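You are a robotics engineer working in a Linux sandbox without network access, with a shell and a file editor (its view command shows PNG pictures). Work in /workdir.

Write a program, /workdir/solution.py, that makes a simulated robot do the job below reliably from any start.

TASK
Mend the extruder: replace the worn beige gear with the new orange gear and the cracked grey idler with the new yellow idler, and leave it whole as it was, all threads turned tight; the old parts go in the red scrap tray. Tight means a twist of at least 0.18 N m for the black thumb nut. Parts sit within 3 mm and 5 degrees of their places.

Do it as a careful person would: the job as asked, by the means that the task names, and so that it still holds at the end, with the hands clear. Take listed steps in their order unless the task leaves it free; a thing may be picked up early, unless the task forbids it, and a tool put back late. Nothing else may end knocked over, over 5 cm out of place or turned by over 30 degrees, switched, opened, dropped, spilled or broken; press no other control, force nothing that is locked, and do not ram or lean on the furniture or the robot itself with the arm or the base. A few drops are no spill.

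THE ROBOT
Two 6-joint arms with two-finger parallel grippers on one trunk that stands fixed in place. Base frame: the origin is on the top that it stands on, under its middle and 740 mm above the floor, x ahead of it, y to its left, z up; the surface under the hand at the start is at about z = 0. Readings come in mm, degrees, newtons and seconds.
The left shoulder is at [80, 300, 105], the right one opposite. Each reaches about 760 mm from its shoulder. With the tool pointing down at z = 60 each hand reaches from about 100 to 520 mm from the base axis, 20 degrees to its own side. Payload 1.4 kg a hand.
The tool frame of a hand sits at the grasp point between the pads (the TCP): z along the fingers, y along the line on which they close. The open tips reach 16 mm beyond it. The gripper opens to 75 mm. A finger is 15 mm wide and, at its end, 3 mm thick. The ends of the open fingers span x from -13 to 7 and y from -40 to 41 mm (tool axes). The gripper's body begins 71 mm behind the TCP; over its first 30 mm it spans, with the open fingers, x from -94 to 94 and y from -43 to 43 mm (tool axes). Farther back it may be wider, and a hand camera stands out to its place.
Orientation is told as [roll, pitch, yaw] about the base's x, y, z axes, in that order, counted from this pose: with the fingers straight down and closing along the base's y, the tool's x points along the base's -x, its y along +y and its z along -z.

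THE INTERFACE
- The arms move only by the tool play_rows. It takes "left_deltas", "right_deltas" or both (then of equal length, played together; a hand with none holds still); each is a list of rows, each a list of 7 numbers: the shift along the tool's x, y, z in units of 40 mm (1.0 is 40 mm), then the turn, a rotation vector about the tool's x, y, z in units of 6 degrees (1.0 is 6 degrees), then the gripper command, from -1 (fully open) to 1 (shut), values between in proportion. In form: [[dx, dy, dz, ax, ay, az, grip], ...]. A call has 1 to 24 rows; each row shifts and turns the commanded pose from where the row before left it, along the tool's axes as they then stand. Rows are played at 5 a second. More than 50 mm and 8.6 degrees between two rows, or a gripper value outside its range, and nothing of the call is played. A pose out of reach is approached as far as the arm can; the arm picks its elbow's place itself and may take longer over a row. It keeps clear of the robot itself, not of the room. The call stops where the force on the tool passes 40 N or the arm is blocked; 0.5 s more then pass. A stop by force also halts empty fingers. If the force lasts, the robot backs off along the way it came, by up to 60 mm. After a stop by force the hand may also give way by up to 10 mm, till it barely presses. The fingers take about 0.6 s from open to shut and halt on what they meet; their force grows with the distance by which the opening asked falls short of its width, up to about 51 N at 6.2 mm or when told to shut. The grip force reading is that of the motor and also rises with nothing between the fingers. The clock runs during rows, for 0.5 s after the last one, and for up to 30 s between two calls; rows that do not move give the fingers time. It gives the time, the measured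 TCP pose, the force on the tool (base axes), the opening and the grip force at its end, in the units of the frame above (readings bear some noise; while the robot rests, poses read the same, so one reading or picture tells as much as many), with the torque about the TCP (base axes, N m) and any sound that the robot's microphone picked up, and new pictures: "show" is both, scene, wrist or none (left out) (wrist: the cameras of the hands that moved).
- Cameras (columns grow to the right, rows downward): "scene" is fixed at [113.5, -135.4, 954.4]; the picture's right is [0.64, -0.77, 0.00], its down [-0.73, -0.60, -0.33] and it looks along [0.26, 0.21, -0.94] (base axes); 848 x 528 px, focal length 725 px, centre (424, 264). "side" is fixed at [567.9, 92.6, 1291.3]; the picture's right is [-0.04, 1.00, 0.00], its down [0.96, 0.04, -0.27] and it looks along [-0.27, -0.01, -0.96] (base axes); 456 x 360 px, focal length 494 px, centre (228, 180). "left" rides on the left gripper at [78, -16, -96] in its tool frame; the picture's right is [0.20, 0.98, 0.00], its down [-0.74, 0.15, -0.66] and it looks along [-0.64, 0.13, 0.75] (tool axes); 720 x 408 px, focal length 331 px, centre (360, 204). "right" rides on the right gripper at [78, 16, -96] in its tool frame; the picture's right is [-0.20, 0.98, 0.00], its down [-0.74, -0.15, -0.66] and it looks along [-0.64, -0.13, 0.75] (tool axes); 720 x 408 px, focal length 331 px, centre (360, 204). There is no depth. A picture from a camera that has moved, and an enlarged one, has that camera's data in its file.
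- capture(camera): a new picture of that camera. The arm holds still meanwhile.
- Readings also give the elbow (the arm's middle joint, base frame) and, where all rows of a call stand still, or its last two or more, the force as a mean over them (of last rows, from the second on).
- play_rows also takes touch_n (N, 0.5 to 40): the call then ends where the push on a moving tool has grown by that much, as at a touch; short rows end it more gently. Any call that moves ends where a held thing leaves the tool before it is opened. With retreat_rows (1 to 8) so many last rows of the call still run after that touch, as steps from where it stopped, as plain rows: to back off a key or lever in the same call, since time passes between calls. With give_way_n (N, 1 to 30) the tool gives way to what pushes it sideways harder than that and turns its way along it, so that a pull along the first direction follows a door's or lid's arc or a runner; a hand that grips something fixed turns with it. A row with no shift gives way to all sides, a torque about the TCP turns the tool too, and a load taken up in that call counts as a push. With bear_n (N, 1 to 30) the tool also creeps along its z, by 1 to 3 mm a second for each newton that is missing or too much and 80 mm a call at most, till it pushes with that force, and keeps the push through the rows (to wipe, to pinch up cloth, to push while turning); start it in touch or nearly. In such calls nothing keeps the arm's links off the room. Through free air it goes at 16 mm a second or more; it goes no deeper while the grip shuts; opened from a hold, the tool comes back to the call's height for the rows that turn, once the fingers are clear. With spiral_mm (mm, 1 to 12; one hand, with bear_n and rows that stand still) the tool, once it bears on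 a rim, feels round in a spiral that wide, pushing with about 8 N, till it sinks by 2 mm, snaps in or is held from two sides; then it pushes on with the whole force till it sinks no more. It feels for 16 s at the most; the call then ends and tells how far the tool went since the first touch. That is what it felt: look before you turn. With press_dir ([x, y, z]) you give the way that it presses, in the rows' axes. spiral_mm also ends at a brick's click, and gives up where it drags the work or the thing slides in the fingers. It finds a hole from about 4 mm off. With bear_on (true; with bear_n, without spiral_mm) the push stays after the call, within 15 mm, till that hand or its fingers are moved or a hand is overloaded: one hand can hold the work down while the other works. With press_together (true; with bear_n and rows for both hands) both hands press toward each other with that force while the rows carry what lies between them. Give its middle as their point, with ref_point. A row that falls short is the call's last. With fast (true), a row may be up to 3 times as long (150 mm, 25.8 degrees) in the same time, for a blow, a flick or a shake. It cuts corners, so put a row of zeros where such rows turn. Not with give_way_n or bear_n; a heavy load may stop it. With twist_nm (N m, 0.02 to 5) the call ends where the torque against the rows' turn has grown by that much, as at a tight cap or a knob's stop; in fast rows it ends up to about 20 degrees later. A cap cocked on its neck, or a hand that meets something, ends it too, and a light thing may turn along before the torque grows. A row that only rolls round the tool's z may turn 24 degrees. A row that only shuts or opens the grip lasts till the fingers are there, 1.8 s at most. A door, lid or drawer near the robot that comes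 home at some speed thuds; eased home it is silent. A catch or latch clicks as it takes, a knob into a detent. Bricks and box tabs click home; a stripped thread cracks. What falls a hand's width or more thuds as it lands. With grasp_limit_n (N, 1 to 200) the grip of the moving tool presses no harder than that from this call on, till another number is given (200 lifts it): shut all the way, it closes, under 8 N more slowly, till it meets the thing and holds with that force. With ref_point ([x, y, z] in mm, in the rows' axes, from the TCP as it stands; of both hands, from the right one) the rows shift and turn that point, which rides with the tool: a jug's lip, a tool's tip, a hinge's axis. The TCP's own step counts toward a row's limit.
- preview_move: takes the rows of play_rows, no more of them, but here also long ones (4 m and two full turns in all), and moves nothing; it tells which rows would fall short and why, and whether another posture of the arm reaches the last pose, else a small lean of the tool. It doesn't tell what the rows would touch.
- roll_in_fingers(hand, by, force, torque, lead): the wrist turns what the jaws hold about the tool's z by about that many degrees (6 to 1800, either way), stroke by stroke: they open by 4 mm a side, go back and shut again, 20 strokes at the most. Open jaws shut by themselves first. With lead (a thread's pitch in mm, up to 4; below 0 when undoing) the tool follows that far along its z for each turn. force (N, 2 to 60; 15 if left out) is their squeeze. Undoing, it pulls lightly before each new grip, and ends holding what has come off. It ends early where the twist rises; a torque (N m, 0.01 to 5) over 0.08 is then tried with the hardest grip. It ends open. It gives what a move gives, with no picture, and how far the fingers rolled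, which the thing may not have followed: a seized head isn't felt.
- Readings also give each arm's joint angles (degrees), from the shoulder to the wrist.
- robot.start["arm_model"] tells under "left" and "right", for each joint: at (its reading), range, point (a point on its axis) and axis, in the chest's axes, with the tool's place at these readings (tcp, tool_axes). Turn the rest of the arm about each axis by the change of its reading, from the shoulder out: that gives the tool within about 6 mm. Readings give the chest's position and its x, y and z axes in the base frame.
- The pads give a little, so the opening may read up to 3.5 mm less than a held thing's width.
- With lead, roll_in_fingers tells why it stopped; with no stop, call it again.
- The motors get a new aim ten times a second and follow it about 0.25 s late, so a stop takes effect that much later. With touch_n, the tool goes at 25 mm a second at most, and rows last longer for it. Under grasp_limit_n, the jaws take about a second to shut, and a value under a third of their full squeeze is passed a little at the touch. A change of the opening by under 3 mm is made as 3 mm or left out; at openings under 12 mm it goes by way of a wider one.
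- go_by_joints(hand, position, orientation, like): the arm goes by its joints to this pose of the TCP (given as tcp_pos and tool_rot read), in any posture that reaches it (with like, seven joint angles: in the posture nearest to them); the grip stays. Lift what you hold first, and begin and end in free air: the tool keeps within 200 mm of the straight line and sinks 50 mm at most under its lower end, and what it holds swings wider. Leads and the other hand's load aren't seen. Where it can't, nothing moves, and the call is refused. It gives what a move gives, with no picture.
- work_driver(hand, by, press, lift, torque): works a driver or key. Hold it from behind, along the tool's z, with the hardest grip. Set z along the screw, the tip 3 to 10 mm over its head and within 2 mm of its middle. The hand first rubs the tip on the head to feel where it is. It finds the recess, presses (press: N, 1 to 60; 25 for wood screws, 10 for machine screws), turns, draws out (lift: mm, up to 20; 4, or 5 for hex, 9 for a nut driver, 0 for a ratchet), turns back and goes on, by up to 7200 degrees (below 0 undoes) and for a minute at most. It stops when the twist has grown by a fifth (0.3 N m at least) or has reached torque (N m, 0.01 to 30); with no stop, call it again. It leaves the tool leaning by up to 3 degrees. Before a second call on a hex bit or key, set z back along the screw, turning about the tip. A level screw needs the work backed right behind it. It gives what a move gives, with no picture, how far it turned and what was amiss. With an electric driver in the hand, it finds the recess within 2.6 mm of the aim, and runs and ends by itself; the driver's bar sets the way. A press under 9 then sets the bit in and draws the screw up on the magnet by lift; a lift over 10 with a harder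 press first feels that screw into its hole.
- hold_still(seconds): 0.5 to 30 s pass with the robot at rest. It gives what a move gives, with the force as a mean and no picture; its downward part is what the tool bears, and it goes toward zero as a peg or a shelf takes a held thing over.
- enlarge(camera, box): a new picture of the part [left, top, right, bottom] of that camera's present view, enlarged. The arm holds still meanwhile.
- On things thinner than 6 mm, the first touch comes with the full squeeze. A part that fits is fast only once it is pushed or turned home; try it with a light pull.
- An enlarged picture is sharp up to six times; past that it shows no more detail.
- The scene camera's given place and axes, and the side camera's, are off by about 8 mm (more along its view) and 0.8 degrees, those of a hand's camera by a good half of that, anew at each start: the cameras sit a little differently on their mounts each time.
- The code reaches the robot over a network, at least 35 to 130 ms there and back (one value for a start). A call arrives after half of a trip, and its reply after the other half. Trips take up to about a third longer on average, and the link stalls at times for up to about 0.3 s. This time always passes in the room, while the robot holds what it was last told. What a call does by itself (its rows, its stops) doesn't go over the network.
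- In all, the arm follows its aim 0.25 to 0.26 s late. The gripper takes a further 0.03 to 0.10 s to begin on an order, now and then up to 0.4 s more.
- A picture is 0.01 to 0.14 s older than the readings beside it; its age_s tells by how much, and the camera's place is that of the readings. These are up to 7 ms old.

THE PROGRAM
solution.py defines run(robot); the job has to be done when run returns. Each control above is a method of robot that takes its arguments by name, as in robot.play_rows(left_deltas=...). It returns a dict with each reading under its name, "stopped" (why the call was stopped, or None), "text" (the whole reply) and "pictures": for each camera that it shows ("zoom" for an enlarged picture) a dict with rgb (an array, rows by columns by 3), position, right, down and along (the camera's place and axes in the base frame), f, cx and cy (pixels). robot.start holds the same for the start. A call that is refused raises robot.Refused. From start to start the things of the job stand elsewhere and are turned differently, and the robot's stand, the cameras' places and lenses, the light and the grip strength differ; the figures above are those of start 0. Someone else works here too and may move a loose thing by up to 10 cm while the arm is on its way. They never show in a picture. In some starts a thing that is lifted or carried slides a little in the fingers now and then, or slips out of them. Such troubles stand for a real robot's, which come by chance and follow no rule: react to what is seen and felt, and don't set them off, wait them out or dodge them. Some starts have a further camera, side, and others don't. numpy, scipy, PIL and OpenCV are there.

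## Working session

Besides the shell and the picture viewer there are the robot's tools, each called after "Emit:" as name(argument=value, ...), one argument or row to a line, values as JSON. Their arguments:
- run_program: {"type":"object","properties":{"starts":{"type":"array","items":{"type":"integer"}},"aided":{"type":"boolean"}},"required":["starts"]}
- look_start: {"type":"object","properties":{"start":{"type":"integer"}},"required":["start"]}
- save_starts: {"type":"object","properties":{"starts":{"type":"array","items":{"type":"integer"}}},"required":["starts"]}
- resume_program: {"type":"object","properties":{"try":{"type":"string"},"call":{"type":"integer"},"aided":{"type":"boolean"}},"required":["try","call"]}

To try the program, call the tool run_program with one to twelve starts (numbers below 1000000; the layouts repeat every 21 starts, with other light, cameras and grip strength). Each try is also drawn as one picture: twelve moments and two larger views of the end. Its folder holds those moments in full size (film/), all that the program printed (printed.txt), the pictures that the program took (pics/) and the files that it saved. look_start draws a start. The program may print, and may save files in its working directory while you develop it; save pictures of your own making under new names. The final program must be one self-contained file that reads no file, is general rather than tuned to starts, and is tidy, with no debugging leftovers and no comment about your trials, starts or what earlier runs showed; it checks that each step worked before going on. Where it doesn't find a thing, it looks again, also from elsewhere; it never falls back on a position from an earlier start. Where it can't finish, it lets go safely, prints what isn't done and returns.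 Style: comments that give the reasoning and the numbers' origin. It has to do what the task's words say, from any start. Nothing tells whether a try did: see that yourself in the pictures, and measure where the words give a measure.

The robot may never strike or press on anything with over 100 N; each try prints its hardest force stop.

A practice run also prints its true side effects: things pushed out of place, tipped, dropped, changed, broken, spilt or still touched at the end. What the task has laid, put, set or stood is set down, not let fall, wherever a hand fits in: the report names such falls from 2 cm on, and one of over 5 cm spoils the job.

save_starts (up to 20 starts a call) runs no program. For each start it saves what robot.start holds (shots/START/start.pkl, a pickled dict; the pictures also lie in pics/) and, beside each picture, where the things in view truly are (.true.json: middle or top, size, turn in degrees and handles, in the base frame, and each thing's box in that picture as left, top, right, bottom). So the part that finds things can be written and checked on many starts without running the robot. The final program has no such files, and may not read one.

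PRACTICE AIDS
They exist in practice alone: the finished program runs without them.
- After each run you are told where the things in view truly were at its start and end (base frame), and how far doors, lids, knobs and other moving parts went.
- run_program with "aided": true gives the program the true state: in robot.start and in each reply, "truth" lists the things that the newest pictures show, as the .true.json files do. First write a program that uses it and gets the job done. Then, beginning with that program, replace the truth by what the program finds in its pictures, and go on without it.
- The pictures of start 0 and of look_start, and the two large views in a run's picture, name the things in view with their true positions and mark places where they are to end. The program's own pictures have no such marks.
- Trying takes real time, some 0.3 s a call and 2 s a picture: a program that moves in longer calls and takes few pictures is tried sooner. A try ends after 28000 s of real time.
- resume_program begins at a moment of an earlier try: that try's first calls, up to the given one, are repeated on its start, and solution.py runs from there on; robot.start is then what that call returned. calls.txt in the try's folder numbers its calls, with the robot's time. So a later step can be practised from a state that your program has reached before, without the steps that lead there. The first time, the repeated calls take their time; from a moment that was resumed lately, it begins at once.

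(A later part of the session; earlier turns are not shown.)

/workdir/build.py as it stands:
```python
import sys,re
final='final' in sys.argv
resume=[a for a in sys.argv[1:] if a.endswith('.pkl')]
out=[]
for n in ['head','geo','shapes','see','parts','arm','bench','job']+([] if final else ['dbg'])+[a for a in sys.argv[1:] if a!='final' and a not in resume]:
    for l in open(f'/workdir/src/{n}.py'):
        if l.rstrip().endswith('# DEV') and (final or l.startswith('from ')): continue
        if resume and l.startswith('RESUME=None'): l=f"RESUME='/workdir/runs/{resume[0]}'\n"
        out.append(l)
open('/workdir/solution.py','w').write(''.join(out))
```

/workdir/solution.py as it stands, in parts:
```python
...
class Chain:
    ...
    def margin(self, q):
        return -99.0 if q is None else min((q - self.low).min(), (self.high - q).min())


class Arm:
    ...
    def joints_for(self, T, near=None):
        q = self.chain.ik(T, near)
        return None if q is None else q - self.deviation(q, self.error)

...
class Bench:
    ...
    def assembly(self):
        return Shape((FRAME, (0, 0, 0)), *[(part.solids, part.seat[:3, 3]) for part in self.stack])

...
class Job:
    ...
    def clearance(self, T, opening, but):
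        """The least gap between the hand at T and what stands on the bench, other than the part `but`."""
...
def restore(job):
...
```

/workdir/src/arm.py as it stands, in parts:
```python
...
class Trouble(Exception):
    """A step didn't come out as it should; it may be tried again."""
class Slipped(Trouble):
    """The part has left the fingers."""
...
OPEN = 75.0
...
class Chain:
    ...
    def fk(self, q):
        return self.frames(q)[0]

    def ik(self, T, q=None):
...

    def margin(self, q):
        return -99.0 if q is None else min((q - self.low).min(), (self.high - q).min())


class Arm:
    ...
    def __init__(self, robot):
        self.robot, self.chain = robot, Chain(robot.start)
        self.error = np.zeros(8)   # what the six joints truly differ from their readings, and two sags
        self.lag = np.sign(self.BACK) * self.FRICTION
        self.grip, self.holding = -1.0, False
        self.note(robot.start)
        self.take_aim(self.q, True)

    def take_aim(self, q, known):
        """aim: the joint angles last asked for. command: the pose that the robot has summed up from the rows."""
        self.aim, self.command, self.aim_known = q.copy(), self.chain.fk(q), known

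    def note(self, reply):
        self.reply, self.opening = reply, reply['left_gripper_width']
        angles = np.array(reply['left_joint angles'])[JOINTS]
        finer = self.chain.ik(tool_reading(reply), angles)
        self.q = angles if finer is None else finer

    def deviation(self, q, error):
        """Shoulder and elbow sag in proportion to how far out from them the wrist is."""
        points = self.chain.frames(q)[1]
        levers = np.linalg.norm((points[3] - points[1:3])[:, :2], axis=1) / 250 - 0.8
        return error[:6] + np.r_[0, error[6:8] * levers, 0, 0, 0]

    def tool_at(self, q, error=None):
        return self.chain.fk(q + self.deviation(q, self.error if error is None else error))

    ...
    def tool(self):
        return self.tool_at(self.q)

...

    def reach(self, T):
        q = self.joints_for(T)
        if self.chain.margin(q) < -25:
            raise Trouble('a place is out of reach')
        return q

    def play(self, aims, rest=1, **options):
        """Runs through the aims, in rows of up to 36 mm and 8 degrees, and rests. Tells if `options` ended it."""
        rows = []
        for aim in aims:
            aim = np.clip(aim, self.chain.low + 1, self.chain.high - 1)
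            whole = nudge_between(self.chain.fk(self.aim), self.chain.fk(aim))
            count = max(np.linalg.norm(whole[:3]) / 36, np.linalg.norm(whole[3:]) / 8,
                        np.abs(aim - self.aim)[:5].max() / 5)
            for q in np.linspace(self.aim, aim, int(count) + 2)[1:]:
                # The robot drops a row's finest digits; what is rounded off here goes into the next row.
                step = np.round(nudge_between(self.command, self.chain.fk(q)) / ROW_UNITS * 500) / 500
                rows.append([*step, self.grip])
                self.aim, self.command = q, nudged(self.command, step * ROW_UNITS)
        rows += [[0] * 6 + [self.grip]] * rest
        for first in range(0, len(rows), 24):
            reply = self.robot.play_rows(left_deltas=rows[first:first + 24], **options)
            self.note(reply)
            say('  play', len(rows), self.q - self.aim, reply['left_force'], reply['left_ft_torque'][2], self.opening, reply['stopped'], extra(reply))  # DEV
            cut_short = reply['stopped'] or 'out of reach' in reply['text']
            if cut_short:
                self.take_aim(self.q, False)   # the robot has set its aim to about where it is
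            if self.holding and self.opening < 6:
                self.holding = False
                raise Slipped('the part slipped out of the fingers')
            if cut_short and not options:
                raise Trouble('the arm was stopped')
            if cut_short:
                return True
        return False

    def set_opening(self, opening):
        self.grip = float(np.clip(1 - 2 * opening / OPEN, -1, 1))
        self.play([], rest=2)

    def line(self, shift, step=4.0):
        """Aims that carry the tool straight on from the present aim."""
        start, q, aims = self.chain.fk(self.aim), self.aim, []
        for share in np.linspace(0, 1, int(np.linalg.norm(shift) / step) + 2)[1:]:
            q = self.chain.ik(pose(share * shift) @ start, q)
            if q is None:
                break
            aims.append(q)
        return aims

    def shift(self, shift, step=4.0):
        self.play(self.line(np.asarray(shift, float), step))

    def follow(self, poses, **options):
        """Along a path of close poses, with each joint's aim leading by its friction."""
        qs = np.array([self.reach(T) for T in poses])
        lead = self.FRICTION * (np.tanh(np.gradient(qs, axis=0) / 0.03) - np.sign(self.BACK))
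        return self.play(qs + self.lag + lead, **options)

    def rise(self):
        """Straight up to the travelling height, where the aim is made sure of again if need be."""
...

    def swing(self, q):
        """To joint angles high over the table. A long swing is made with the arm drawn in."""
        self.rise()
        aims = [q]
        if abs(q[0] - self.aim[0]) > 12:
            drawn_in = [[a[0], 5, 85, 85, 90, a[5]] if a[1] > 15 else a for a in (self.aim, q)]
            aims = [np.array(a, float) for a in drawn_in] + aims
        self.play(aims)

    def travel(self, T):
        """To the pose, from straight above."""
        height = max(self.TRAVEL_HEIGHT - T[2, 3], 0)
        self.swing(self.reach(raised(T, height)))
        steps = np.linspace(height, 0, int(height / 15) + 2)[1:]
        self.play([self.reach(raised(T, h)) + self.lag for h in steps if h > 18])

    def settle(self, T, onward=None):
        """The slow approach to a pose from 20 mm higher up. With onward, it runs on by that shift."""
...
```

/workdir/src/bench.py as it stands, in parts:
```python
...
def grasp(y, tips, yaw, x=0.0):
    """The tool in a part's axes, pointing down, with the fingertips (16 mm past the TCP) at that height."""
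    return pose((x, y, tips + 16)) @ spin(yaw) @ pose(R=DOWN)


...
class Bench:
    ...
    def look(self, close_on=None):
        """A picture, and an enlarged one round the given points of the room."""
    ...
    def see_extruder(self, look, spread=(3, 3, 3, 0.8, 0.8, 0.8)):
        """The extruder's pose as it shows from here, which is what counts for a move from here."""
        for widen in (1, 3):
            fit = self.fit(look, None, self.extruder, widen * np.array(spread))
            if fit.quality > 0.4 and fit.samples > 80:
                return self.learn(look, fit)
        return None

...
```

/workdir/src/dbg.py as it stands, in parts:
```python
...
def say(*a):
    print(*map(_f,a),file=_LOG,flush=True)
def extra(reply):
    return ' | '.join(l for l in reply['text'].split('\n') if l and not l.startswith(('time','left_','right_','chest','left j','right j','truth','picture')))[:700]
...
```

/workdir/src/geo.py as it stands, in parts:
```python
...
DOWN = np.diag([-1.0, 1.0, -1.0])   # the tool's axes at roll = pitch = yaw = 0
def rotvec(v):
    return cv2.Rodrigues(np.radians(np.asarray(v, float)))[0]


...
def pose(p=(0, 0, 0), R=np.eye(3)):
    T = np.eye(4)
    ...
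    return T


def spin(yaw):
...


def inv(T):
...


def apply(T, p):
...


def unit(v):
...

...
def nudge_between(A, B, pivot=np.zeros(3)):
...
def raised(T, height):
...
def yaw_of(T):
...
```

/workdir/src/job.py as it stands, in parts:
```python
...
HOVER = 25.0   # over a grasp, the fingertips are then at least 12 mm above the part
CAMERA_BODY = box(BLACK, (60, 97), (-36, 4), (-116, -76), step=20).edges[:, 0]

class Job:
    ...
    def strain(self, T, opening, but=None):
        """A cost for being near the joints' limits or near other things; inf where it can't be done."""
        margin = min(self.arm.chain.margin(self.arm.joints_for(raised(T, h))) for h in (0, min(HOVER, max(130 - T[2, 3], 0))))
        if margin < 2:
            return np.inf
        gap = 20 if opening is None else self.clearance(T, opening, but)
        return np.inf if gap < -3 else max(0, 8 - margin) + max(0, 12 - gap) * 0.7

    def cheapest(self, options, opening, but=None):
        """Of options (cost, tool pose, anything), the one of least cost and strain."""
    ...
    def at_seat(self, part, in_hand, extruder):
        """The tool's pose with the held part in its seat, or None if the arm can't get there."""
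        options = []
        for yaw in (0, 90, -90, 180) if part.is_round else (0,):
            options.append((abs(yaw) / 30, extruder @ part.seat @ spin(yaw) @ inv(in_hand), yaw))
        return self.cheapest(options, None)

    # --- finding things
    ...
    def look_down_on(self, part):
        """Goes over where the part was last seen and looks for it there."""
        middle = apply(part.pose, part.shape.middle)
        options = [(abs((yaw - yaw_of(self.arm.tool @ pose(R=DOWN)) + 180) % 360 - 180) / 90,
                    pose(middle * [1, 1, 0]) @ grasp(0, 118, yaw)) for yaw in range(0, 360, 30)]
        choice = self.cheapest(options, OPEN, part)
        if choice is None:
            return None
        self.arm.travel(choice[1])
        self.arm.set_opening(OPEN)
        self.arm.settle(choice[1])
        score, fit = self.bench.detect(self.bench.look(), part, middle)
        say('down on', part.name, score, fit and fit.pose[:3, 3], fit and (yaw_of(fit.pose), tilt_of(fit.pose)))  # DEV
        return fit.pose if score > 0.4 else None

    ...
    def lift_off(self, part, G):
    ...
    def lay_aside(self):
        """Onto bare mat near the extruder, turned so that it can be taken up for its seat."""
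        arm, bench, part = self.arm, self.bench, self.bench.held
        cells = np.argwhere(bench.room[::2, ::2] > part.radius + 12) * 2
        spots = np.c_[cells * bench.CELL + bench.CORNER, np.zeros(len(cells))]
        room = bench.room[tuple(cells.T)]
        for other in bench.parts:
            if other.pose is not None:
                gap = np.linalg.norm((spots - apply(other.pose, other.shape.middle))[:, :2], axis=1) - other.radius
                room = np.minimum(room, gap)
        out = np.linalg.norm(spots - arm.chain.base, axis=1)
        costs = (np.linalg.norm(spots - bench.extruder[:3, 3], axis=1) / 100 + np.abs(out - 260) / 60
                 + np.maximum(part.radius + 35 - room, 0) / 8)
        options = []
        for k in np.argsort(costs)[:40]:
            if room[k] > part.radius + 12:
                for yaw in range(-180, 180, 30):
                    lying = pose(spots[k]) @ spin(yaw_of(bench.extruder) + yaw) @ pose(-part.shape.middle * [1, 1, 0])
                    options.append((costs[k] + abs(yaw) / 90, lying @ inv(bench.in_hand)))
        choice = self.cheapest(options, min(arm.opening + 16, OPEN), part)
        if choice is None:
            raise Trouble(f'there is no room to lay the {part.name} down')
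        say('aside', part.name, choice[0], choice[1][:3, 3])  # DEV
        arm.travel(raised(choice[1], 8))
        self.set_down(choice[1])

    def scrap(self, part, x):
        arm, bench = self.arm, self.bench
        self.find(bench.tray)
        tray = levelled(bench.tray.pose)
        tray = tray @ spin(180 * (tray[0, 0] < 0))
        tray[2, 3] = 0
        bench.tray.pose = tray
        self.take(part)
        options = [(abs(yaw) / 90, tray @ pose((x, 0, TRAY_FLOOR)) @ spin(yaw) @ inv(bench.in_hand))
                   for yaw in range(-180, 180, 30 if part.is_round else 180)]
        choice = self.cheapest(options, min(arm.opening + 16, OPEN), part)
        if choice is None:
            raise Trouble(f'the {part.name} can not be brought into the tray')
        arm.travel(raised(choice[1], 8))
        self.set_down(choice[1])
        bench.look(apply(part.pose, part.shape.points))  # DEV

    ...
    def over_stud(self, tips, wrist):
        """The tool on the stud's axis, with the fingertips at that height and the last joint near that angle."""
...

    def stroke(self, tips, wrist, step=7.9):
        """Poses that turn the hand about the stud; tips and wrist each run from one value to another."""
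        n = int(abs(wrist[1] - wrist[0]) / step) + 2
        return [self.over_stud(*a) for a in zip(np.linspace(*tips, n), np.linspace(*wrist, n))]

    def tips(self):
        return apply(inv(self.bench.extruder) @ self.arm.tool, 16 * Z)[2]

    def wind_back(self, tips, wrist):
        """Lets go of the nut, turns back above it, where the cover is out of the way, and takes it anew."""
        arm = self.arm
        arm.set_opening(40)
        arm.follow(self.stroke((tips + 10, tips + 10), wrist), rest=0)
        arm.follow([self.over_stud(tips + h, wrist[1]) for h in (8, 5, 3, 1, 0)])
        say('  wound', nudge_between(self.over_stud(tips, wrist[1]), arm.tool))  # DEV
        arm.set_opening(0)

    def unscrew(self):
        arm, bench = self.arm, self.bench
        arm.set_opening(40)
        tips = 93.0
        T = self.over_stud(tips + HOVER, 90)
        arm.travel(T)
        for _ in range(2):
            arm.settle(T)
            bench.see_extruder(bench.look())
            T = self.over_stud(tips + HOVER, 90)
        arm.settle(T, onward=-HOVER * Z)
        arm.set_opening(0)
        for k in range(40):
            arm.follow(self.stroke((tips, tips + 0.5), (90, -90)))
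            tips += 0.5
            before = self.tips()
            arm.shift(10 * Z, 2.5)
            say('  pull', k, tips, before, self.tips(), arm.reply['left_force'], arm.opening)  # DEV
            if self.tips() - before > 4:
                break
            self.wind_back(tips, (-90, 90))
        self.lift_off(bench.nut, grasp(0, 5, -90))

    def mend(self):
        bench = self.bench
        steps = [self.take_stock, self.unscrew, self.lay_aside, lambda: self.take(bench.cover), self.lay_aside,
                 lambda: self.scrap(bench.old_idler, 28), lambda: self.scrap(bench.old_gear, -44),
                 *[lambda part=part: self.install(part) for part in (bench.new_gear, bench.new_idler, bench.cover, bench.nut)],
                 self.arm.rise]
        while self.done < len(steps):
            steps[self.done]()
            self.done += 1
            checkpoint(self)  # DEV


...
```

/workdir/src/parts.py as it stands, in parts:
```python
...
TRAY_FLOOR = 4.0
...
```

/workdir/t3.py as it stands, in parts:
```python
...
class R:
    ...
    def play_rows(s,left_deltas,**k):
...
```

Emit:
resume_program(
  try="011_start0",
  call=33,
)

```text
start 0: the program ran to its end; ended at 635 s after 231 calls; force stops 0; side effects: none; picture: runs/012_start0/film.png
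truly, at the start (base frame, mm): orange gear middle [329.0, 250.0, 24.0], turned 66.0 degrees; yellow idler middle [376.0, 65.0, 6.0], turned 178.0 degrees; extruder cover middle [280.0, 70.0, 84.0], turned -90.0 degrees; black thumb nut middle [280.0, 80.0, 94.0], turned -90.0 degrees; worn beige gear middle [280.0, 80.0, 67.0], turned -90.0 degrees; cracked grey idler middle [280.0, 105.0, 73.0], turned -90.0 degrees; red scrap tray top [295.0, -78.0, 4.0], turned -90.0 degrees; stepper driver middle [340.0, -228.0, 18.0], turned -90.0 degrees; fan bridge middle [425.0, -380.0, 23.0], turned -90.0 degrees; bridge rest middle [425.0, -380.0, 6.0], turned -90.0 degrees; stepper driver middle [290.0, -228.0, 18.0], turned -90.0 degrees; spares board middle [291.0, 244.0, 11.0], turned -95.0 degrees; stepper driver middle [340.0, -176.0, 18.0], turned -90.0 degrees; driver holder middle [290.0, -202.0, 6.0], turned -90.0 degrees; stepper driver middle [290.0, -176.0, 18.0], turned -90.0 degrees; controller leaflet middle [579.0, -380.0, 133.0], turned -90.0 degrees
truly, at the end (base frame, mm): orange gear middle [329.0, 250.0, 24.0], turned 66.0 degrees; yellow idler middle [376.0, 65.0, 6.0], turned 178.0 degrees; extruder cover middle [280.0, 70.0, 84.0], turned -90.0 degrees; black thumb nut middle [440.0, 145.0, 7.0], turned -154.0 degrees; worn beige gear middle [280.0, 80.0, 67.0], turned -90.0 degrees; cracked grey idler middle [280.0, 105.0, 73.0], turned -90.0 degrees; red scrap tray top [295.0, -78.0, 4.0], turned -90.0 degrees; stepper driver middle [340.0, -228.0, 18.0], turned -90.0 degrees; fan bridge middle [425.0, -380.0, 23.0], turned -90.0 degrees; bridge rest middle [425.0, -380.0, 6.0], turned -90.0 degrees; stepper driver middle [290.0, -228.0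, 18.0], turned -90.0 degrees; stepper driver middle [340.0, -176.0, 18.0], turned -90.0 degrees; driver holder middle [290.0, -202.0, 6.0], turned -90.0 degrees; stepper driver middle [290.0, -176.0, 18.0], turned -90.0 degrees; controller leaflet middle [579.0, -380.0, 133.0], turned -90.0 degrees; red scrap tray middle [295.0, -78.0, 12.0], turned -90.0 degrees
Not done: the part slipped out of the fingers
```

```bash
cd /workdir; d=$(ls -d runs/* | tail -1); echo $d; grep -E "pull|wound|CHECK|width|in hand|aside|set down|miss|push|seated|sight|down on" $d/log.txt | cut -c1-200; tail -n 3 $d/log.txt | cut -c1-300
```

```text
runs/012_start0
  pull 0 93.50 95.70 96.10 [-2.4, 1.4, -4.8] 24.80
  wound [ 0.1   1.44  1.76  0.28 -0.47 -0.18]
  pull 1 94.00 92.20 92.41 [-3.5, 1.0, -7.2] 24.80
  wound [ 0.03  1.65  2.27  0.48 -0.47 -0.27]
  pull 2 94.50 92.01 92.22 [-2.3, 2.0, -7.9] 24.80
  wound [-0.04  1.17  3.26  0.47 -0.37 -0.27]
  pull 3 95.00 91.61 91.61 [-2.0, -0.4, -5.9] 24.80
  wound [ 0.23  1.85  1.36  0.37 -0.37 -0.27]
  pull 4 95.50 93.81 94.21 [-3.4, 1.9, -8.0] 24.80
  wound [ 0.09  3.26  0.77  0.38 -0.37 -0.07]
  pull 5 96.00 94.60 95.01 [-3.8, 2.1, -7.2] 24.50
  wound [ 0.51  2.97  1.17  0.48 -0.37 -0.17]
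  pull 6 96.50 94.90 95.10 [-2.8, 2.4, -8.0] 24.50
  wound [ 0.23  2.56  1.96  0.68 -0.26 -0.07]
  pull 7 97.00 94.50 94.71 [-0.9, 0.2, -6.7] 24.10
  wound [ 1.07  3.11  2.26  0.49 -0.27  0.03]
  pull 8 97.50 95.19 95.39 [-3.5, 1.6, -9.0] 23.10
  wound [ 0.93  2.96  1.96  0.48 -0.27 -0.07]
  pull 9 98.00 95.79 96.30 [-1.9, 0.7, -6.8] 23.10
  wound [ 1.06  4.37  2.07  0.39 -0.27 -0.07]
  pull 10 98.50 96.10 96.61 [-2.6, 0.5, -7.1] 23.10
  wound [ 0.92  4.94  2.77  0.49 -0.27  0.13]
  pull 11 99.00 95.88 96.28 [-1.5, -0.9, -6.3] 23.10
  wound [ 1.19  5.62  0.88  0.29 -0.27 -0.18]
  pull 12 99.50 97.70 97.81 [-1.8, 0.8, -6.6] 24.50
  wound [4.02 5.52 4.91 0.78 0.64 0.13]
  pull 13 100.00 97.24 100.25 [-1.4, 0.1, -4.3] 24.80
  wound [3.23 6.83 1.43 0.39 0.53 0.33]
  pull 14 100.50 98.19 98.50 [-1.5, 0.8, -6.0] 5.10
  wound [ 1.68  6.53  0.87  0.39 -0.17  0.03]
  pull 15 101.00 98.70 99.01 [-3.9, 2.4, -7.6] 5.10
  wound [ 1.32  7.02  0.28  0.3  -0.17  0.22]
  pull 16 101.50 100.11 100.42 [-5.0, 1.8, -8.3] 5.10
  wound [ 1.4   7.37  1.38  0.3  -0.17  0.12]
  pull 17 102.00 99.71 100.11 [-0.3, 1.6, -5.4] 5.40
  wound [ 1.47  7.04  3.57  0.8  -0.06  0.13]
  pull 18 102.50 98.22 98.53 [-2.3, 1.4, -6.9] 5.40
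  wound [ 1.54  7.79  2.49  0.2  -0.17  0.12]
  pull 19 103.00 99.61 99.91 [-2.8, 1.8, -7.5] 5.40
  wound [ 1.39  7.51  1.77  0.39  0.03 -0.07]
  pull 20 103.50 100.81 101.11 [-2.6, 1.4, -6.2] 5.10
  wound [ 1.75  7.74  5.07  0.8  -0.06  0.13]
  pull 21 104.00 97.73 98.03 [-3.0, 2.3, -9.5] 5.40
  wound [ 2.03  8.29  3.58  0.5  -0.07  0.13]
  pull 22 104.50 99.81 100.22 [-0.8, -0.1, -5.9] 5.40
  wound [2.03 8.58 5.27 0.8  0.04 0.13]
  pull 23 105.00 99.13 99.43 [-3.0, 2.7, -7.3] 5.40
  wound [1.75 9.44 5.98 0.7  0.14 0.13]
  pull 24 105.50 99.13 99.44 [-2.8, 1.5, -9.2] 5.40
  wound [2.16 8.85 4.17 0.7  0.14 0.33]
  pull 25 106.00 101.00 101.30 [-4.6, 1.7, -9.1] 5.10
  wound [ 2.09  9.76  3.99  0.51 -0.07  0.23]
  pull 26 106.50 102.01 102.32 [-3.1, 1.9, -7.1] 5.10
  wound [3.22 9.61 5.18 0.61 0.03 0.13]
  pull 27 107.00 101.11 101.51 [-3.9, 0.5, -8.4] 5.10
  wound [ 2.79 10.03  4.48  0.5   0.03  0.13]
  pull 28 107.50 102.00 102.31 [-4.1, 0.5, -8.6] 5.10
  wound [ 3.28 10.09  4.69  0.51 -0.07  0.13]
  pull 29 108.00 102.30 102.60 [-5.1, 2.3, -9.1] 5.10
  wound [3.14 9.96 5.08 0.71 0.03 0.23]
  pull 30 108.50 102.60 103.00 [-3.7, 0.8, -8.3] 5.10
  wound [ 2.92  9.45  4.38  0.61 -0.07  0.23]
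  pull 31 109.00 105.07 109.59 [-1.7, -1.2, -4.5] 0.00
  play 6 [ 0.01  3.58 -1.72 -0.17  0.11 -1.15] [-1.7, -1.2, -4.5] 0.00 0.00 None 
  pull 31 109.00 105.07 109.59 [-1.7, -1.2, -4.5] 0.00
  play 8 [ 0.02  3.26 -1.47 -0.4   0.16 -1.13] [-1.3, 0.1, -3.7] -0.05 0.00 None 
```

```bash
cd /workdir && cat > src/exp.py <<'EOF'
def run(robot):
    job=Job(robot); arm=job.arm; bench=job.bench
    bench.extruder=pose((280,80,0))
    arm.play([np.array([0, 0, 85, 84, 90, 0])])
    tips=120
    T=job.over_stud(tips,90)
    arm.travel(T)
    r=robot.preview_move(left_deltas=[[0,0,0.1,0,0,0,-1]]); say('PREVIEW',{k:v for k,v in r.items() if k not in('pictures','truth')})
    def probe(tag):
        q=arm.reach(T)
        for _ in range(2): arm.play([q - s*arm.BACK for s in arm.RAMP])
        say('PROBE',tag,arm.q-arm.aim)
    probe('start')
    for j in range(2):
        for k in range(4):
            arm.follow(job.stroke((tips, tips + 0.5), (90, -90)))
            arm.shift(10 * Z, 2.5)
            job.wind_back(tips,(-90,90))
        probe('cycle')
    arm.aim_known=False; arm.rise(); arm.travel(T); probe('resync')
    # tiny rows: 72 rows of one small value each way, undone by one big row
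    for v in (0.002,0.004,0.008):
        for _ in range(3): robot.play_rows(left_deltas=[[0,v,0,0,0,0,arm.grip]]*24)
        robot.play_rows(left_deltas=[[0,-72*v,0,0,0,0,arm.grip]]); probe(f'shift {v}')
        arm.aim_known=False; arm.rise(); arm.travel(T)
    for v in (0.004,0.008):
        for s in (-1,1,-1,1): robot.play_rows(left_deltas=[[0,0,v,0,0,s*1.0,arm.grip]]*24)
        robot.play_rows(left_deltas=[[0,0,-96*v,0,0,0,arm.grip]]); probe(f'roll+shift {v}')
        arm.aim_known=False; arm.rise(); arm.travel(T)
EOF
python3 build.py exp
```

```text
(no output)
```

Emit:
run_program(
  starts=[0],
  aided=true,
)

```text
start 0: the program ran to its end; ended at 312 s after 124 calls; force stops 0; side effects: none; picture: runs/013_start0/film.png
truly, at the start (base frame, mm): orange gear middle [329.0, 250.0, 24.0], turned 66.0 degrees; yellow idler middle [376.0, 65.0, 6.0], turned 178.0 degrees; extruder cover middle [280.0, 70.0, 84.0], turned -90.0 degrees; black thumb nut middle [280.0, 80.0, 94.0], turned -90.0 degrees; worn beige gear middle [280.0, 80.0, 67.0], turned -90.0 degrees; cracked grey idler middle [280.0, 105.0, 73.0], turned -90.0 degrees; red scrap tray top [295.0, -78.0, 4.0], turned -90.0 degrees; stepper driver middle [340.0, -228.0, 18.0], turned -90.0 degrees; fan bridge middle [425.0, -380.0, 23.0], turned -90.0 degrees; bridge rest middle [425.0, -380.0, 6.0], turned -90.0 degrees; stepper driver middle [290.0, -228.0, 18.0], turned -90.0 degrees; spares board middle [291.0, 244.0, 11.0], turned -95.0 degrees; stepper driver middle [340.0, -176.0, 18.0], turned -90.0 degrees; driver holder middle [290.0, -202.0, 6.0], turned -90.0 degrees; stepper driver middle [290.0, -176.0, 18.0], turned -90.0 degrees; controller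 leaflet middle [579.0, -380.0, 133.0], turned -90.0 degrees
truly, at the end (base frame, mm): orange gear middle [329.0, 250.0, 24.0], turned 66.0 degrees; yellow idler middle [376.0, 65.0, 6.0], turned 178.0 degrees; extruder cover middle [280.0, 70.0, 84.0], turned -90.0 degrees; black thumb nut middle [280.0, 80.0, 94.0], turned -90.0 degrees; worn beige gear middle [280.0, 80.0, 67.0], turned -90.0 degrees; red scrap tray top [295.0, -78.0, 4.0], turned -90.0 degrees; stepper driver middle [340.0, -228.0, 18.0], turned -90.0 degrees; fan bridge middle [425.0, -380.0, 23.0], turned -90.0 degrees; bridge rest middle [425.0, -380.0, 6.0], turned -90.0 degrees; stepper driver middle [290.0, -228.0, 18.0], turned -90.0 degrees; stepper driver middle [340.0, -176.0, 18.0], turned -90.0 degrees; driver holder middle [290.0, -202.0, 6.0], turned -90.0 degrees; stepper driver middle [290.0, -176.0, 18.0], turned -90.0 degrees; controller leaflet middle [579.0, -380.0, 133.0], turned -90.0 degrees; steel thumb nut middle [235.0, -228.0, 13.0], turned -90.0 degrees; spares board middle [291.0, 244.0, 11.0], turned -95.0 degrees
```

```bash
cd /workdir && d=$(ls -d runs/* | tail -1); echo $d; grep -E "PROBE|PREVIEW|wound|reach" $d/log.txt | cut -c1-1200
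```

```text
runs/013_start0
PREVIEW {'stopped': None, 'text': 'every row is in reach', 'every row is in reach': ''}
PROBE start [-0.59 -0.77 -0.24  0.11 -0.69 -0.77]
  wound [-0.71 -0.42  5.9   0.9  -0.2  -0.21]
  wound [-1.2  -0.35  6.1   0.9  -0.2  -0.21]
  wound [-0.57  0.85  6.1   0.8  -0.2  -0.11]
  wound [ 0.35  0.07  6.    0.9  -0.2  -0.11]
PROBE cycle [-0.29 -0.24 -0.52  0.09 -0.52 -0.47]
  wound [-0.28 -0.14  5.6   0.9  -0.2  -0.11]
  wound [-1.06  1.2   7.8   0.7  -0.3  -0.21]
  wound [-0.49  0.35  6.7   0.9  -0.3  -0.21]
  wound [ 0.85  0.71  8.6   0.9  -0.3  -0.31]
PROBE cycle [-0.44 -0.2  -0.23 -0.16 -0.63 -0.72]
PROBE resync [-0.56 -0.44 -0.71  0.36 -0.71 -0.83]
PROBE shift 0.002 [-0.44 -0.14 -0.57  0.12 -0.63 -0.62]
PROBE shift 0.004 [-0.24  0.04 -1.33  0.43 -0.39 -0.52]
PROBE shift 0.008 [-0.42 -0.99 -0.33  0.42 -0.69 -0.59]
PROBE roll+shift 0.004 [-0.22 -0.57  0.39 -0.59 -0.5  -0.5 ]
PROBE roll+shift 0.008 [-0.3  -0.3  -1.14  0.86 -0.53 -0.28]
```

```bash
cd /workdir && grep -B1 -A0 go_by runs/013_start0/calls.txt | head; sed -n 40,52p runs/012_start0/calls.txt; ls runs/012_start0/film
```

```text
67 165.0 s play_rows
68 165.8 s go_by_joints
--
79 195.8 s play_rows
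80 196.6 s go_by_joints
--
89 221.4 s play_rows
90 222.2 s go_by_joints
--
99 246.9 s play_rows
40 64.3 s play_rows
41 64.4 s capture
42 69.3 s play_rows
43 70.5 s play_rows
44 75.9 s play_rows
45 76.7 s play_rows
46 78.5 s play_rows
47 80.0 s play_rows
48 85.5 s play_rows
49 87.2 s play_rows
50 88.4 s play_rows
51 93.8 s play_rows
52 94.6 s play_rows
00_0s.png
01_30s.png
02_52s.png
03_76s.png
04_112s.png
05_149s.png
06_198s.png
07_258s.png
08_330s.png
09_409s.png
10_516s.png
11_635s.png
```

View /workdir/runs/012_start0/film.png

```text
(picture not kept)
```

```bash
cd /workdir && python3 - <<'EOF'
p='src/arm.py'; s=open(p).read()
a=s.index("        rows += [[0] * 6 + [self.grip]] * rest"); b=s.index("    def set_opening")
s=s[:a]+'''        return self.send(rows + [[0] * 6 + [self.grip]] * rest, **options)

    def roll(self, angle, pace=15.0, **options):
        """Turns about the tool's own axis, by `pace` degrees a row."""
        count = int(np.ceil(abs(angle) / pace))
        turn = round(angle / count / 6, 3)
        for _ in range(count):
            self.command = self.command @ spin(6 * turn)
            self.aim = self.chain.ik(self.command, self.aim)
        return self.send([[0, 0, 0, 0, 0, turn, self.grip]] * count + [[0] * 6 + [self.grip]], **options)

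    def send(self, rows, **options):
        for first in range(0, len(rows), 24):
            reply = self.robot.play_rows(left_deltas=rows[first:first + 24], **options)
            self.note(reply)
            say('  play', len(rows), self.q - self.aim, reply['left_force'], reply['left_ft_torque'][2], self.opening, reply['stopped'], extra(reply))  # DEV
            cut_short = reply['stopped'] or 'out of reach' in reply['text']
            if cut_short:
                self.take_aim(self.q)   # the robot has set its aim to about where it is
            if self.holding and self.opening < 6:
                self.holding = False
                raise Slipped('the part slipped out of the fingers')
            if cut_short and not options:
                raise Trouble('the arm was stopped')
            if cut_short:
                return True
        return False

'''+s[b:]
s=s.replace("self.take_aim(self.q, True)","self.take_aim(self.q)").replace("def take_aim(self, q, known)","def take_aim(self, q)")
s=s.replace("self.aim, self.command, self.aim_known = q.copy(), self.chain.fk(q), known","self.aim, self.command = q.copy(), self.chain.fk(q)")
a=s.index("    def follow("); b=s.index("    def swing")
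s=s[:a]+'''    def renew_aim(self):
        """The robot's sum of the rows drifts from this one's; a move to the aim as such sets both equal."""
        q = np.clip(self.aim, self.chain.low + 2, self.chain.high - 2)
        T = self.chain.fk(q)
        angles = Rotation.from_matrix(T[:3, :3] @ DOWN).as_euler('xyz', degrees=True)
        try:
            self.note(self.robot.go_by_joints(hand='left', position=T[:3, 3].tolist(), orientation=angles.tolist(),
                                              like=np.insert(q, 2, 0).tolist()))
        except self.robot.Refused as e:  # DEV
            say('  resync refused', e)  # DEV
            return  # DEV
        except self.robot.Refused:
            return   # too near something for such a move; the next one makes up for it
        say('  resync', self.q - q, self.reply['stopped'], extra(self.reply))  # DEV
        self.take_aim(q)

    def rise(self):
        """Straight up to the travelling height."""
        height = self.TRAVEL_HEIGHT - self.tool[2, 3]
        if height > 10:
            self.shift(height * Z, 15)
            self.renew_aim()

'''+s[b:]
open(p,'w').write(s)

p='src/job.py'; s=open(p).read()
a=s.index("    def stroke(self"); b=s.index("    def mend(self")
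s=s[:a]+'''    def tips(self):
        return apply(inv(self.bench.extruder) @ self.arm.tool, 16 * Z)[2]

    def grip_nut(self, tips, wrist):
        arm = self.arm
        arm.renew_aim()
        arm.settle(self.over_stud(tips + 12, wrist), onward=-12 * Z)
        say('  at nut', nudge_between(self.over_stud(tips, wrist), arm.tool))  # DEV
        arm.set_opening(0)
        if not 21 < arm.opening < 28:
            raise Trouble('the fingers did not close on the thumb nut')

    def unscrew(self):
        arm, bench = self.arm, self.bench
        arm.set_opening(44)
        tips = 93.0
        T = self.over_stud(tips + HOVER, STROKE / 2)
        arm.travel(T)
        for _ in range(2):
            arm.settle(T)
            bench.see_extruder(bench.look())
            T = self.over_stud(tips + HOVER, STROKE / 2)
        for k in range(24):
            self.grip_nut(tips, STROKE / 2)
            arm.roll(-STROKE)
            say('  rolled', nudge_between(self.over_stud(tips, -STROKE / 2), arm.tool))  # DEV
            tips += 0.7 * PITCH * STROKE / 360
            before = self.tips()
            arm.play([arm.reach(self.over_stud(tips + h, -STROKE / 2)) for h in (2, 5, 8, 11)])
            say('  pull', k, tips, before, self.tips(), arm.reply['left_force'], arm.opening)  # DEV
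            if self.tips() - before > 2:
                arm.shift(6 * Z, 2)
                if self.tips() - before > 6:
                    break
            arm.set_opening(44)
            arm.roll(STROKE, 22)
        else:
            raise Trouble('the thumb nut does not come off')
        self.lift_off(bench.nut, grasp(0, 3, -90))

'''+s[b:]
s=s.replace("CAMERA_BODY =","STROKE, PITCH = 220.0, 1.0   # the wrist turns through 236 degrees; the stud is an M6\nCAMERA_BODY =")
open(p,'w').write(s)
EOF
cat > lg.sh <<'EOF'
#!/bin/bash
# lg.sh [run] [pattern]
d=/workdir/runs/${1:-$(ls /workdir/runs | tail -1)}; [ "$1" = "-" ] && d=/workdir/runs/$(ls /workdir/runs | tail -1)
echo $d; grep -E "${2:-pull|CHECK|width|in hand|aside|set down|miss|push|seated|sight|down on|refused|TROUBLE}" $d/log.txt | cut -c1-${3:-170}; tail -n 2 $d/log.txt | cut -c1-300
EOF
chmod +x lg.sh; python3 build.py 011_start0/ck33.pkl
```

```text
(no output)
```

Emit:
resume_program(
  try="011_start0",
  call=33,
)

```text
start 0: the program ran to its end; ended at 353 s after 171 calls; force stops 0; side effects: none; picture: runs/014_start0/film.png
truly, at the start (base frame, mm): orange gear middle [329.0, 250.0, 24.0], turned 66.0 degrees; yellow idler middle [376.0, 65.0, 6.0], turned 178.0 degrees; extruder cover middle [280.0, 70.0, 84.0], turned -90.0 degrees; black thumb nut middle [280.0, 80.0, 94.0], turned -90.0 degrees; worn beige gear middle [280.0, 80.0, 67.0], turned -90.0 degrees; cracked grey idler middle [280.0, 105.0, 73.0], turned -90.0 degrees; red scrap tray top [295.0, -78.0, 4.0], turned -90.0 degrees; stepper driver middle [340.0, -228.0, 18.0], turned -90.0 degrees; fan bridge middle [425.0, -380.0, 23.0], turned -90.0 degrees; bridge rest middle [425.0, -380.0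, 6.0], turned -90.0 degrees; stepper driver middle [290.0, -228.0, 18.0], turned -90.0 degrees; spares board middle [291.0, 244.0, 11.0], turned -95.0 degrees; stepper driver middle [340.0, -176.0, 18.0], turned -90.0 degrees; driver holder middle [290.0, -202.0, 6.0], turned -90.0 degrees; stepper driver middle [290.0, -176.0, 18.0], turned -90.0 degrees; controller leaflet middle [579.0, -380.0, 133.0], turned -90.0 degrees
truly, at the end (base frame, mm): orange gear middle [329.0, 250.0, 24.0], turned 66.0 degrees; yellow idler middle [376.0, 65.0, 6.0], turned 178.0 degrees; extruder cover middle [81.0, 115.0, 4.0], turned -30.0 degrees; black thumb nut middle [182.0, 74.0, 7.0], turned -160.0 degrees; worn beige gear middle [280.0, 80.0, 67.0], turned -90.0 degrees; cracked grey idler middle [280.0, 105.0, 73.0], turned -90.0 degrees; red scrap tray top [295.0, -78.0, 4.0], turned -90.0 degrees; stepper driver middle [340.0, -228.0, 18.0], turned -90.0 degrees; fan bridge middle [425.0, -380.0, 23.0], turned -90.0 degrees; bridge rest middle [425.0, -380.0, 6.0], turned -90.0 degrees; stepper driver middle [290.0, -228.0, 18.0], turned -90.0 degrees; stepper driver middle [340.0, -176.0, 18.0], turned -90.0 degrees; driver holder middle [290.0, -202.0, 6.0], turned -90.0 degrees; stepper driver middle [290.0, -176.0, 18.0], turned -90.0 degrees; controller leaflet middle [579.0, -380.0, 133.0], turned -90.0 degrees; motor pinion middle [280.0, 45.0, 60.0], turned to 0.0 degrees (shut 0.0, open 360.0)
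truly, parts that move: motor pinion turns from 0 (shut) to 360 (open) degrees: 0 at the start, 0 to 0 on the way, 0 at the end
Not done: the scrap tray was not found
```

```bash
cd /workdir; ./lg.sh - "at nut|rolled|pull|CHECK|width|in hand|aside|set down|miss|push|seated|sight|down on|refused"
```

```text
/workdir/runs/014_start0
  at nut [-0.27 -0.34 -0.02 -0.13  0.05  0.21]
  rolled [ 0.99 -0.07  0.36  0.04 -0.45  2.02]
  pull 0 93.43 92.64 93.64 [-6.9, 2.2, -9.7] 23.10
  at nut [ 0.01 -0.2   1.19  0.27  0.05  0.32]
  rolled [ 1.18 -0.15  1.71 -0.28 -0.27  2.13]
  pull 1 93.86 91.72 92.22 [-3.9, 1.2, -7.0] 23.10
  at nut [-0.02  0.34  2.03  0.17  0.05  0.12]
  rolled [ 1.32 -0.33  2.64 -0.28 -0.17  2.13]
  pull 2 94.28 91.21 92.21 [-3.6, 1.6, -7.7] 23.10
  at nut [ 0.11  0.28  1.76  0.18 -0.05  0.32]
  rolled [ 1.31 -0.33  2.06 -0.17 -0.26  2.02]
  pull 3 94.71 92.22 92.82 [-2.2, 1.3, -9.2] 23.50
  at nut [ 0.28  0.15  2.18  0.17  0.05 -0.08]
  rolled [ 1.26 -0.2   2.49 -0.27 -0.37  2.03]
  pull 4 95.14 92.23 93.13 [-5.6, 2.5, -11.3] 23.50
  at nut [ 0.19  0.97  0.13 -0.02 -0.15  0.11]
  rolled [ 1.6  -0.43  0.53 -0.19 -0.06  2.22]
  pull 5 95.57 94.61 95.31 [-5.4, 2.7, -9.8] 23.50
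  at nut [-0.57  0.29  1.24 -0.03  0.05  0.11]
  rolled [ 0.84 -0.4   1.45 -0.39 -0.17  2.33]
  pull 6 95.99 94.11 94.71 [-2.5, 1.4, -8.2] 23.50
  at nut [ 0.17  0.74 -1.53 -0.14  0.05 -0.09]
  rolled [ 1.15 -0.2  -0.43 -0.08 -0.16  2.02]
  pull 7 96.42 96.42 96.82 [-2.4, 1.6, -7.2] 23.50
  at nut [-0.19 -0.08  0.49 -0.04  0.15  0.11]
  rolled [ 1.32 -0.29  0.7  -0.17 -0.26  1.92]
  pull 8 96.85 95.72 96.43 [-2.6, 1.5, -6.1] 23.10
  at nut [ 0.34 -0.29  1.93  0.18 -0.25  0.11]
  rolled [ 1.1  -0.75  2.43 -0.47 -0.37  1.73]
  pull 9 97.28 94.42 99.12 [-1.3, 0.3, -4.2] 23.50
  in hand thumb nut [-2.28  0.1  16.19] [0.55 0.7  0.  ]
CHECKPOINT call 116 t 223.00 stack ['old gear', 'old idler', 'cover'] held thumb nut real 162.35
aside thumb nut 1.00 [179.73  72.48  16.16]
  set down 7.72 3.73
CHECKPOINT call 122 t 242.20 stack ['old gear', 'old idler', 'cover'] held None real 186.64
  hover miss [ 1.4   1.64  0.65 -0.2  -0.13  0.18]
  hover miss [ 0.08  0.31 -0.35 -0.3  -0.09 -0.02]
  grasp miss [ 0.85  0.16 -0.84  0.01 -0.38 -0.02]
  width 27.20
  in hand cover [-10.06  -0.1   17.8 ] [0.52 0.28 0.15]
CHECKPOINT call 140 t 266.00 stack ['old gear', 'old idler'] held cover real 205.46
aside cover 4.12 [ 62.49 119.97  17.75]
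  set down 8.46 4.46
CHECKPOINT call 146 t 281.90 stack ['old gear', 'old idler'] held None real 221.37
sight scrap tray 0.65 [296.2  -74.1    8.19] (np.float64(0.2758075153218871), np.float64(1.294607150047578))
sight scrap tray 0.76 [294.27 -82.06   5.65] (np.float64(-178.90017172363295), np.float64(5.799896087172692))
sight scrap tray 0.77 [294.87 -83.38   5.86] (np.float64(0.6423989726462745), np.float64(3.884919565823276))
sight scrap tray 0.59 [294.09 -76.36   7.48] (np.float64(0.11607982905744689), np.float64(1.4545279283147212))
LOOK 40 t 353.20 tcp [206.72  86.24 249.57]
sight scrap tray 0.59 [294.09 -76.36   7.48] (np.float64(0.11607982905744689), np.float64(1.4545279283147212))
```

```bash
cd /workdir && cat > off.py <<'EOF'
import sys,pickle,os
sys.path.insert(0,'/workdir'); os.chdir('/tmp')
import solution as S, numpy as np
from solution import *
def load(ck):
    S.RESUME='/workdir/runs/'+ck
    class R:
        start=pickle.load(open(os.path.dirname(S.RESUME)+'/start.pkl','rb')); Refused=KeyError
    return S.restore(Job(R()))
def draw_map(b,name='/workdir/v/map.png'):
    im=np.zeros(b.CELLS+(3,),np.uint8); im[...,0]=np.clip(b.room*3,0,255); im[...,2]=(b.leaflets<0)*255; im[...,1]=(b.room>0)*60
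    im=cv2.resize(im[::-1,::-1],None,fx=4,fy=4,interpolation=cv2.INTER_NEAREST)
    px=lambda p:(int((b.CELLS[1]-1-(p[1]-b.CORNER[1])/b.CELL)*4),int((b.CELLS[0]-1-(p[0]-b.CORNER[0])/b.CELL)*4))
    for sh,T in [(p.shape,p.pose) for p in b.parts+[b.tray] if p.pose is not None]+[(b.assembly(),b.extruder)]:
        for p in apply(T,sh.points): cv2.circle(im,px(p),0,(255,255,255))
    for p in ((0,0),(60,300)): cv2.circle(im,px(p),5,(0,255,0))
    cv2.imwrite(name,im)
EOF
python3 - <<'EOF'
import sys; sys.path.insert(0,'/workdir')
from off import *
job=load('014_start0/ck146.pkl'); b=job.bench; arm=job.arm
m=apply(b.tray.pose,b.tray.shape.middle)
for yaw in range(0,360,30):
    T=pose(m*[1,1,0])@grasp(0,118,yaw); q=arm.joints_for(T)
    print(yaw,q,arm.chain.margin(q),job.clearance(T,75,None))
draw_map(b)
EOF
```

```text
0 None -99.0 59.49422087219054
30 [ 53.13  66.38  -3.31 116.13  88.94  82.33] -28.132436298229933 59.11123991834879
60 [ 53.56  39.15  49.69  90.4   88.94 112.76] -2.4019254736603983 59.39856293585949
90 [ 55.53  33.46  59.08  86.74  88.94 144.73] -26.728743958082077 59.34293458089196
120 [ 58.56  31.42  62.32  85.56  88.94 177.76] -59.75655611162597 59.334281851506574
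150 [  61.63   33.14   59.6    86.55   88.94 -149.17] -31.16638690991175 59.376157464496
180 [  63.72   38.52   50.77   89.96   88.94 -117.08] -1.9628598222040239 59.471315061181215
210 [ 64.29  48.23  33.6   97.37  88.94 -86.51] -9.371562803219021 59.48374040783264
240 None -99.0 59.3866474918067
270 None -99.0 59.33503474352081
300 None -99.0 59.337005983649476
330 None -99.0 59.39095491907425
```

View /workdir/v/map.png

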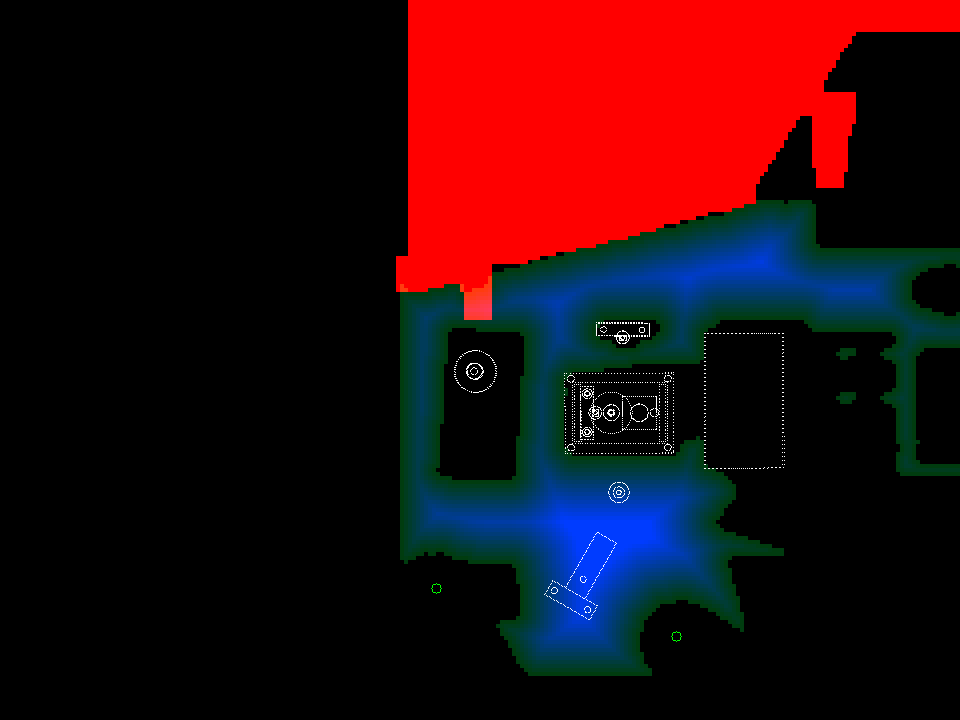

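```bash
cd /workdir && python3 - <<'EOF'
p='src/arm.py'; s=open(p).read()
s=s.replace('''    def margin(self, q):''','''    def leaning_ik(self, T, q=None):
        """High up or far out the tool can't point straight down; it then leans outward as much as it must."""
        axis = np.cross(unit((T[:3, 3] - self.base) * [1, 1, 0]), Z)
        for lean in range(0, 60, 2):
            found = self.ik(pose(T[:3, 3], rotvec(axis * lean) @ T[:3, :3]), q)
            if found is not None and found[3] < self.high[3] - 1 and found[2] > 20:
                return found
        raise Trouble('a place is out of reach')

    def margin(self, q):''')
a=s.index("    def reach(self"); b=s.index("    def play(self")
s=s[:a]+'''    def reach(self, T):
        q = self.chain.leaning_ik(T)
        return q - self.deviation(q, self.error)

'''+s[b:]
a=s.index("    def line(self"); b=s.index("    def renew_aim")
s=s[:a]+'''    def shift(self, shift, step=4.0):
        """Straight on from the present aim."""
        shares = np.linspace(0, 1, int(np.linalg.norm(shift) / step) + 2)[1:]
        self.play([self.chain.leaning_ik(pose(share * shift) @ self.command, self.aim) for share in shares])

'''+s[b:]
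open(p,'w').write(s)

p='src/job.py'; s=open(p).read()
s=s.replace('''        margin = min(self.arm.chain.margin(self.arm.joints_for(raised(T, h))) for h in (0, min(HOVER, max(130 - T[2, 3], 0))))
''','''        margin = min(self.arm.chain.margin(self.arm.joints_for(raised(T, h))) for h in (0, np.clip(125 - T[2, 3], 0, HOVER)))
''')
a=s.index("        options = [(abs((yaw - yaw_of(self.arm.tool"); b=s.index("        choice = self.cheapest(options, OPEN, part)")
s=s[:a]+'''        options = []
        for yaw in range(0, 360, 30):
            q = self.arm.reach(pose(middle * [1, 1, 0]) @ grasp(0, 118, yaw))
            options.append((abs(q[5] - self.arm.aim[5]) / 90, self.arm.tool_at(np.minimum(q, self.arm.chain.high - 4))))
'''+s[b:]
a=s.index("        options = [(abs(yaw) / 90, tray @"); b=s.index("        choice = self.cheapest(options, min(arm.opening + 16, OPEN), part)\n        if choice is None:\n            raise Trouble(f'the {part.name} can not be brought")
s=s[:a]+'''        options = [(abs(yaw) / 90 + np.hypot(dx, y) / 10, tray @ pose((x + dx, y, TRAY_FLOOR)) @ spin(yaw) @ inv(bench.in_hand))
                   for yaw in range(-180, 180, 30 if part.is_round else 180) for dx, y in ((0, 0), (0, 8), (-5, 8))]
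'''+s[b:]
s=s.replace("self.scrap(bench.old_idler, 28), lambda: self.scrap(bench.old_gear, -44)","self.scrap(bench.old_idler, 24), lambda: self.scrap(bench.old_gear, -45)")
open(p,'w').write(s)
EOF
python3 build.py 014_start0/ck146.pkl
```

```text
(no output)
```

Emit:
resume_program(
  try="014_start0",
  call=146,
)

```text
start 0: the program ran to its end; ended at 481 s after 143 calls; force stops 0; side effects: ext gear is still touched; picture: runs/015_start0/film.png
truly, at the start (base frame, mm): orange gear middle [329.0, 250.0, 24.0], turned 66.0 degrees; yellow idler middle [376.0, 65.0, 6.0], turned 178.0 degrees; extruder cover middle [280.0, 70.0, 84.0], turned -90.0 degrees; black thumb nut middle [280.0, 80.0, 94.0], turned -90.0 degrees; worn beige gear middle [280.0, 80.0, 67.0], turned -90.0 degrees; cracked grey idler middle [280.0, 105.0, 73.0], turned -90.0 degrees; red scrap tray top [295.0, -78.0, 4.0], turned -90.0 degrees; stepper driver middle [340.0, -228.0, 18.0], turned -90.0 degrees; fan bridge middle [425.0, -380.0, 23.0], turned -90.0 degrees; bridge rest middle [425.0, -380.0, 6.0], turned -90.0 degrees; stepper driver middle [290.0, -228.0, 18.0], turned -90.0 degrees; spares board middle [291.0, 244.0, 11.0], turned -95.0 degrees; stepper driver middle [340.0, -176.0, 18.0], turned -90.0 degrees; driver holder middle [290.0, -202.0, 6.0], turned -90.0 degrees; stepper driver middle [290.0, -176.0, 18.0], turned -90.0 degrees; controller leaflet middle [579.0, -380.0, 133.0], turned -90.0 degrees
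truly, at the end (base frame, mm): orange gear middle [278.0, 88.0, 114.0], turned 68.0 degrees; yellow idler middle [376.0, 65.0, 6.0], turned 178.0 degrees; extruder cover middle [81.0, 114.0, 4.0], turned -30.0 degrees; black thumb nut middle [182.0, 73.0, 7.0], turned -159.0 degrees; worn beige gear middle [249.0, -79.0, 16.0], turned -149.0 degrees; cracked grey idler middle [311.0, -73.0, 10.0], turned -89.0 degrees; red scrap tray top [295.0, -78.0, 4.0], turned -90.0 degrees; stepper driver middle [340.0, -228.0, 18.0], turned -90.0 degrees; fan bridge middle [425.0, -380.0, 23.0], turned -90.0 degrees; bridge rest middle [425.0, -380.0, 6.0], turned -90.0 degrees; stepper driver middle [290.0, -228.0, 18.0], turned -90.0 degrees; stepper driver middle [340.0, -176.0, 18.0], turned -90.0 degrees; driver holder middle [290.0, -202.0, 6.0], turned -90.0 degrees; stepper driver middle [290.0, -176.0, 18.0], turned -90.0 degrees; controller leaflet middle [579.0, -380.0, 133.0], turned -90.0 degrees; spares board middle [291.0, 244.0, 11.0], turned -95.0 degrees
truly, parts that move: motor pinion turns from 0 (shut) to 360 (open) degrees: 0 at the start, 0 to 0 on the way, 0 at the end
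Not done: the new gear does not go on
```

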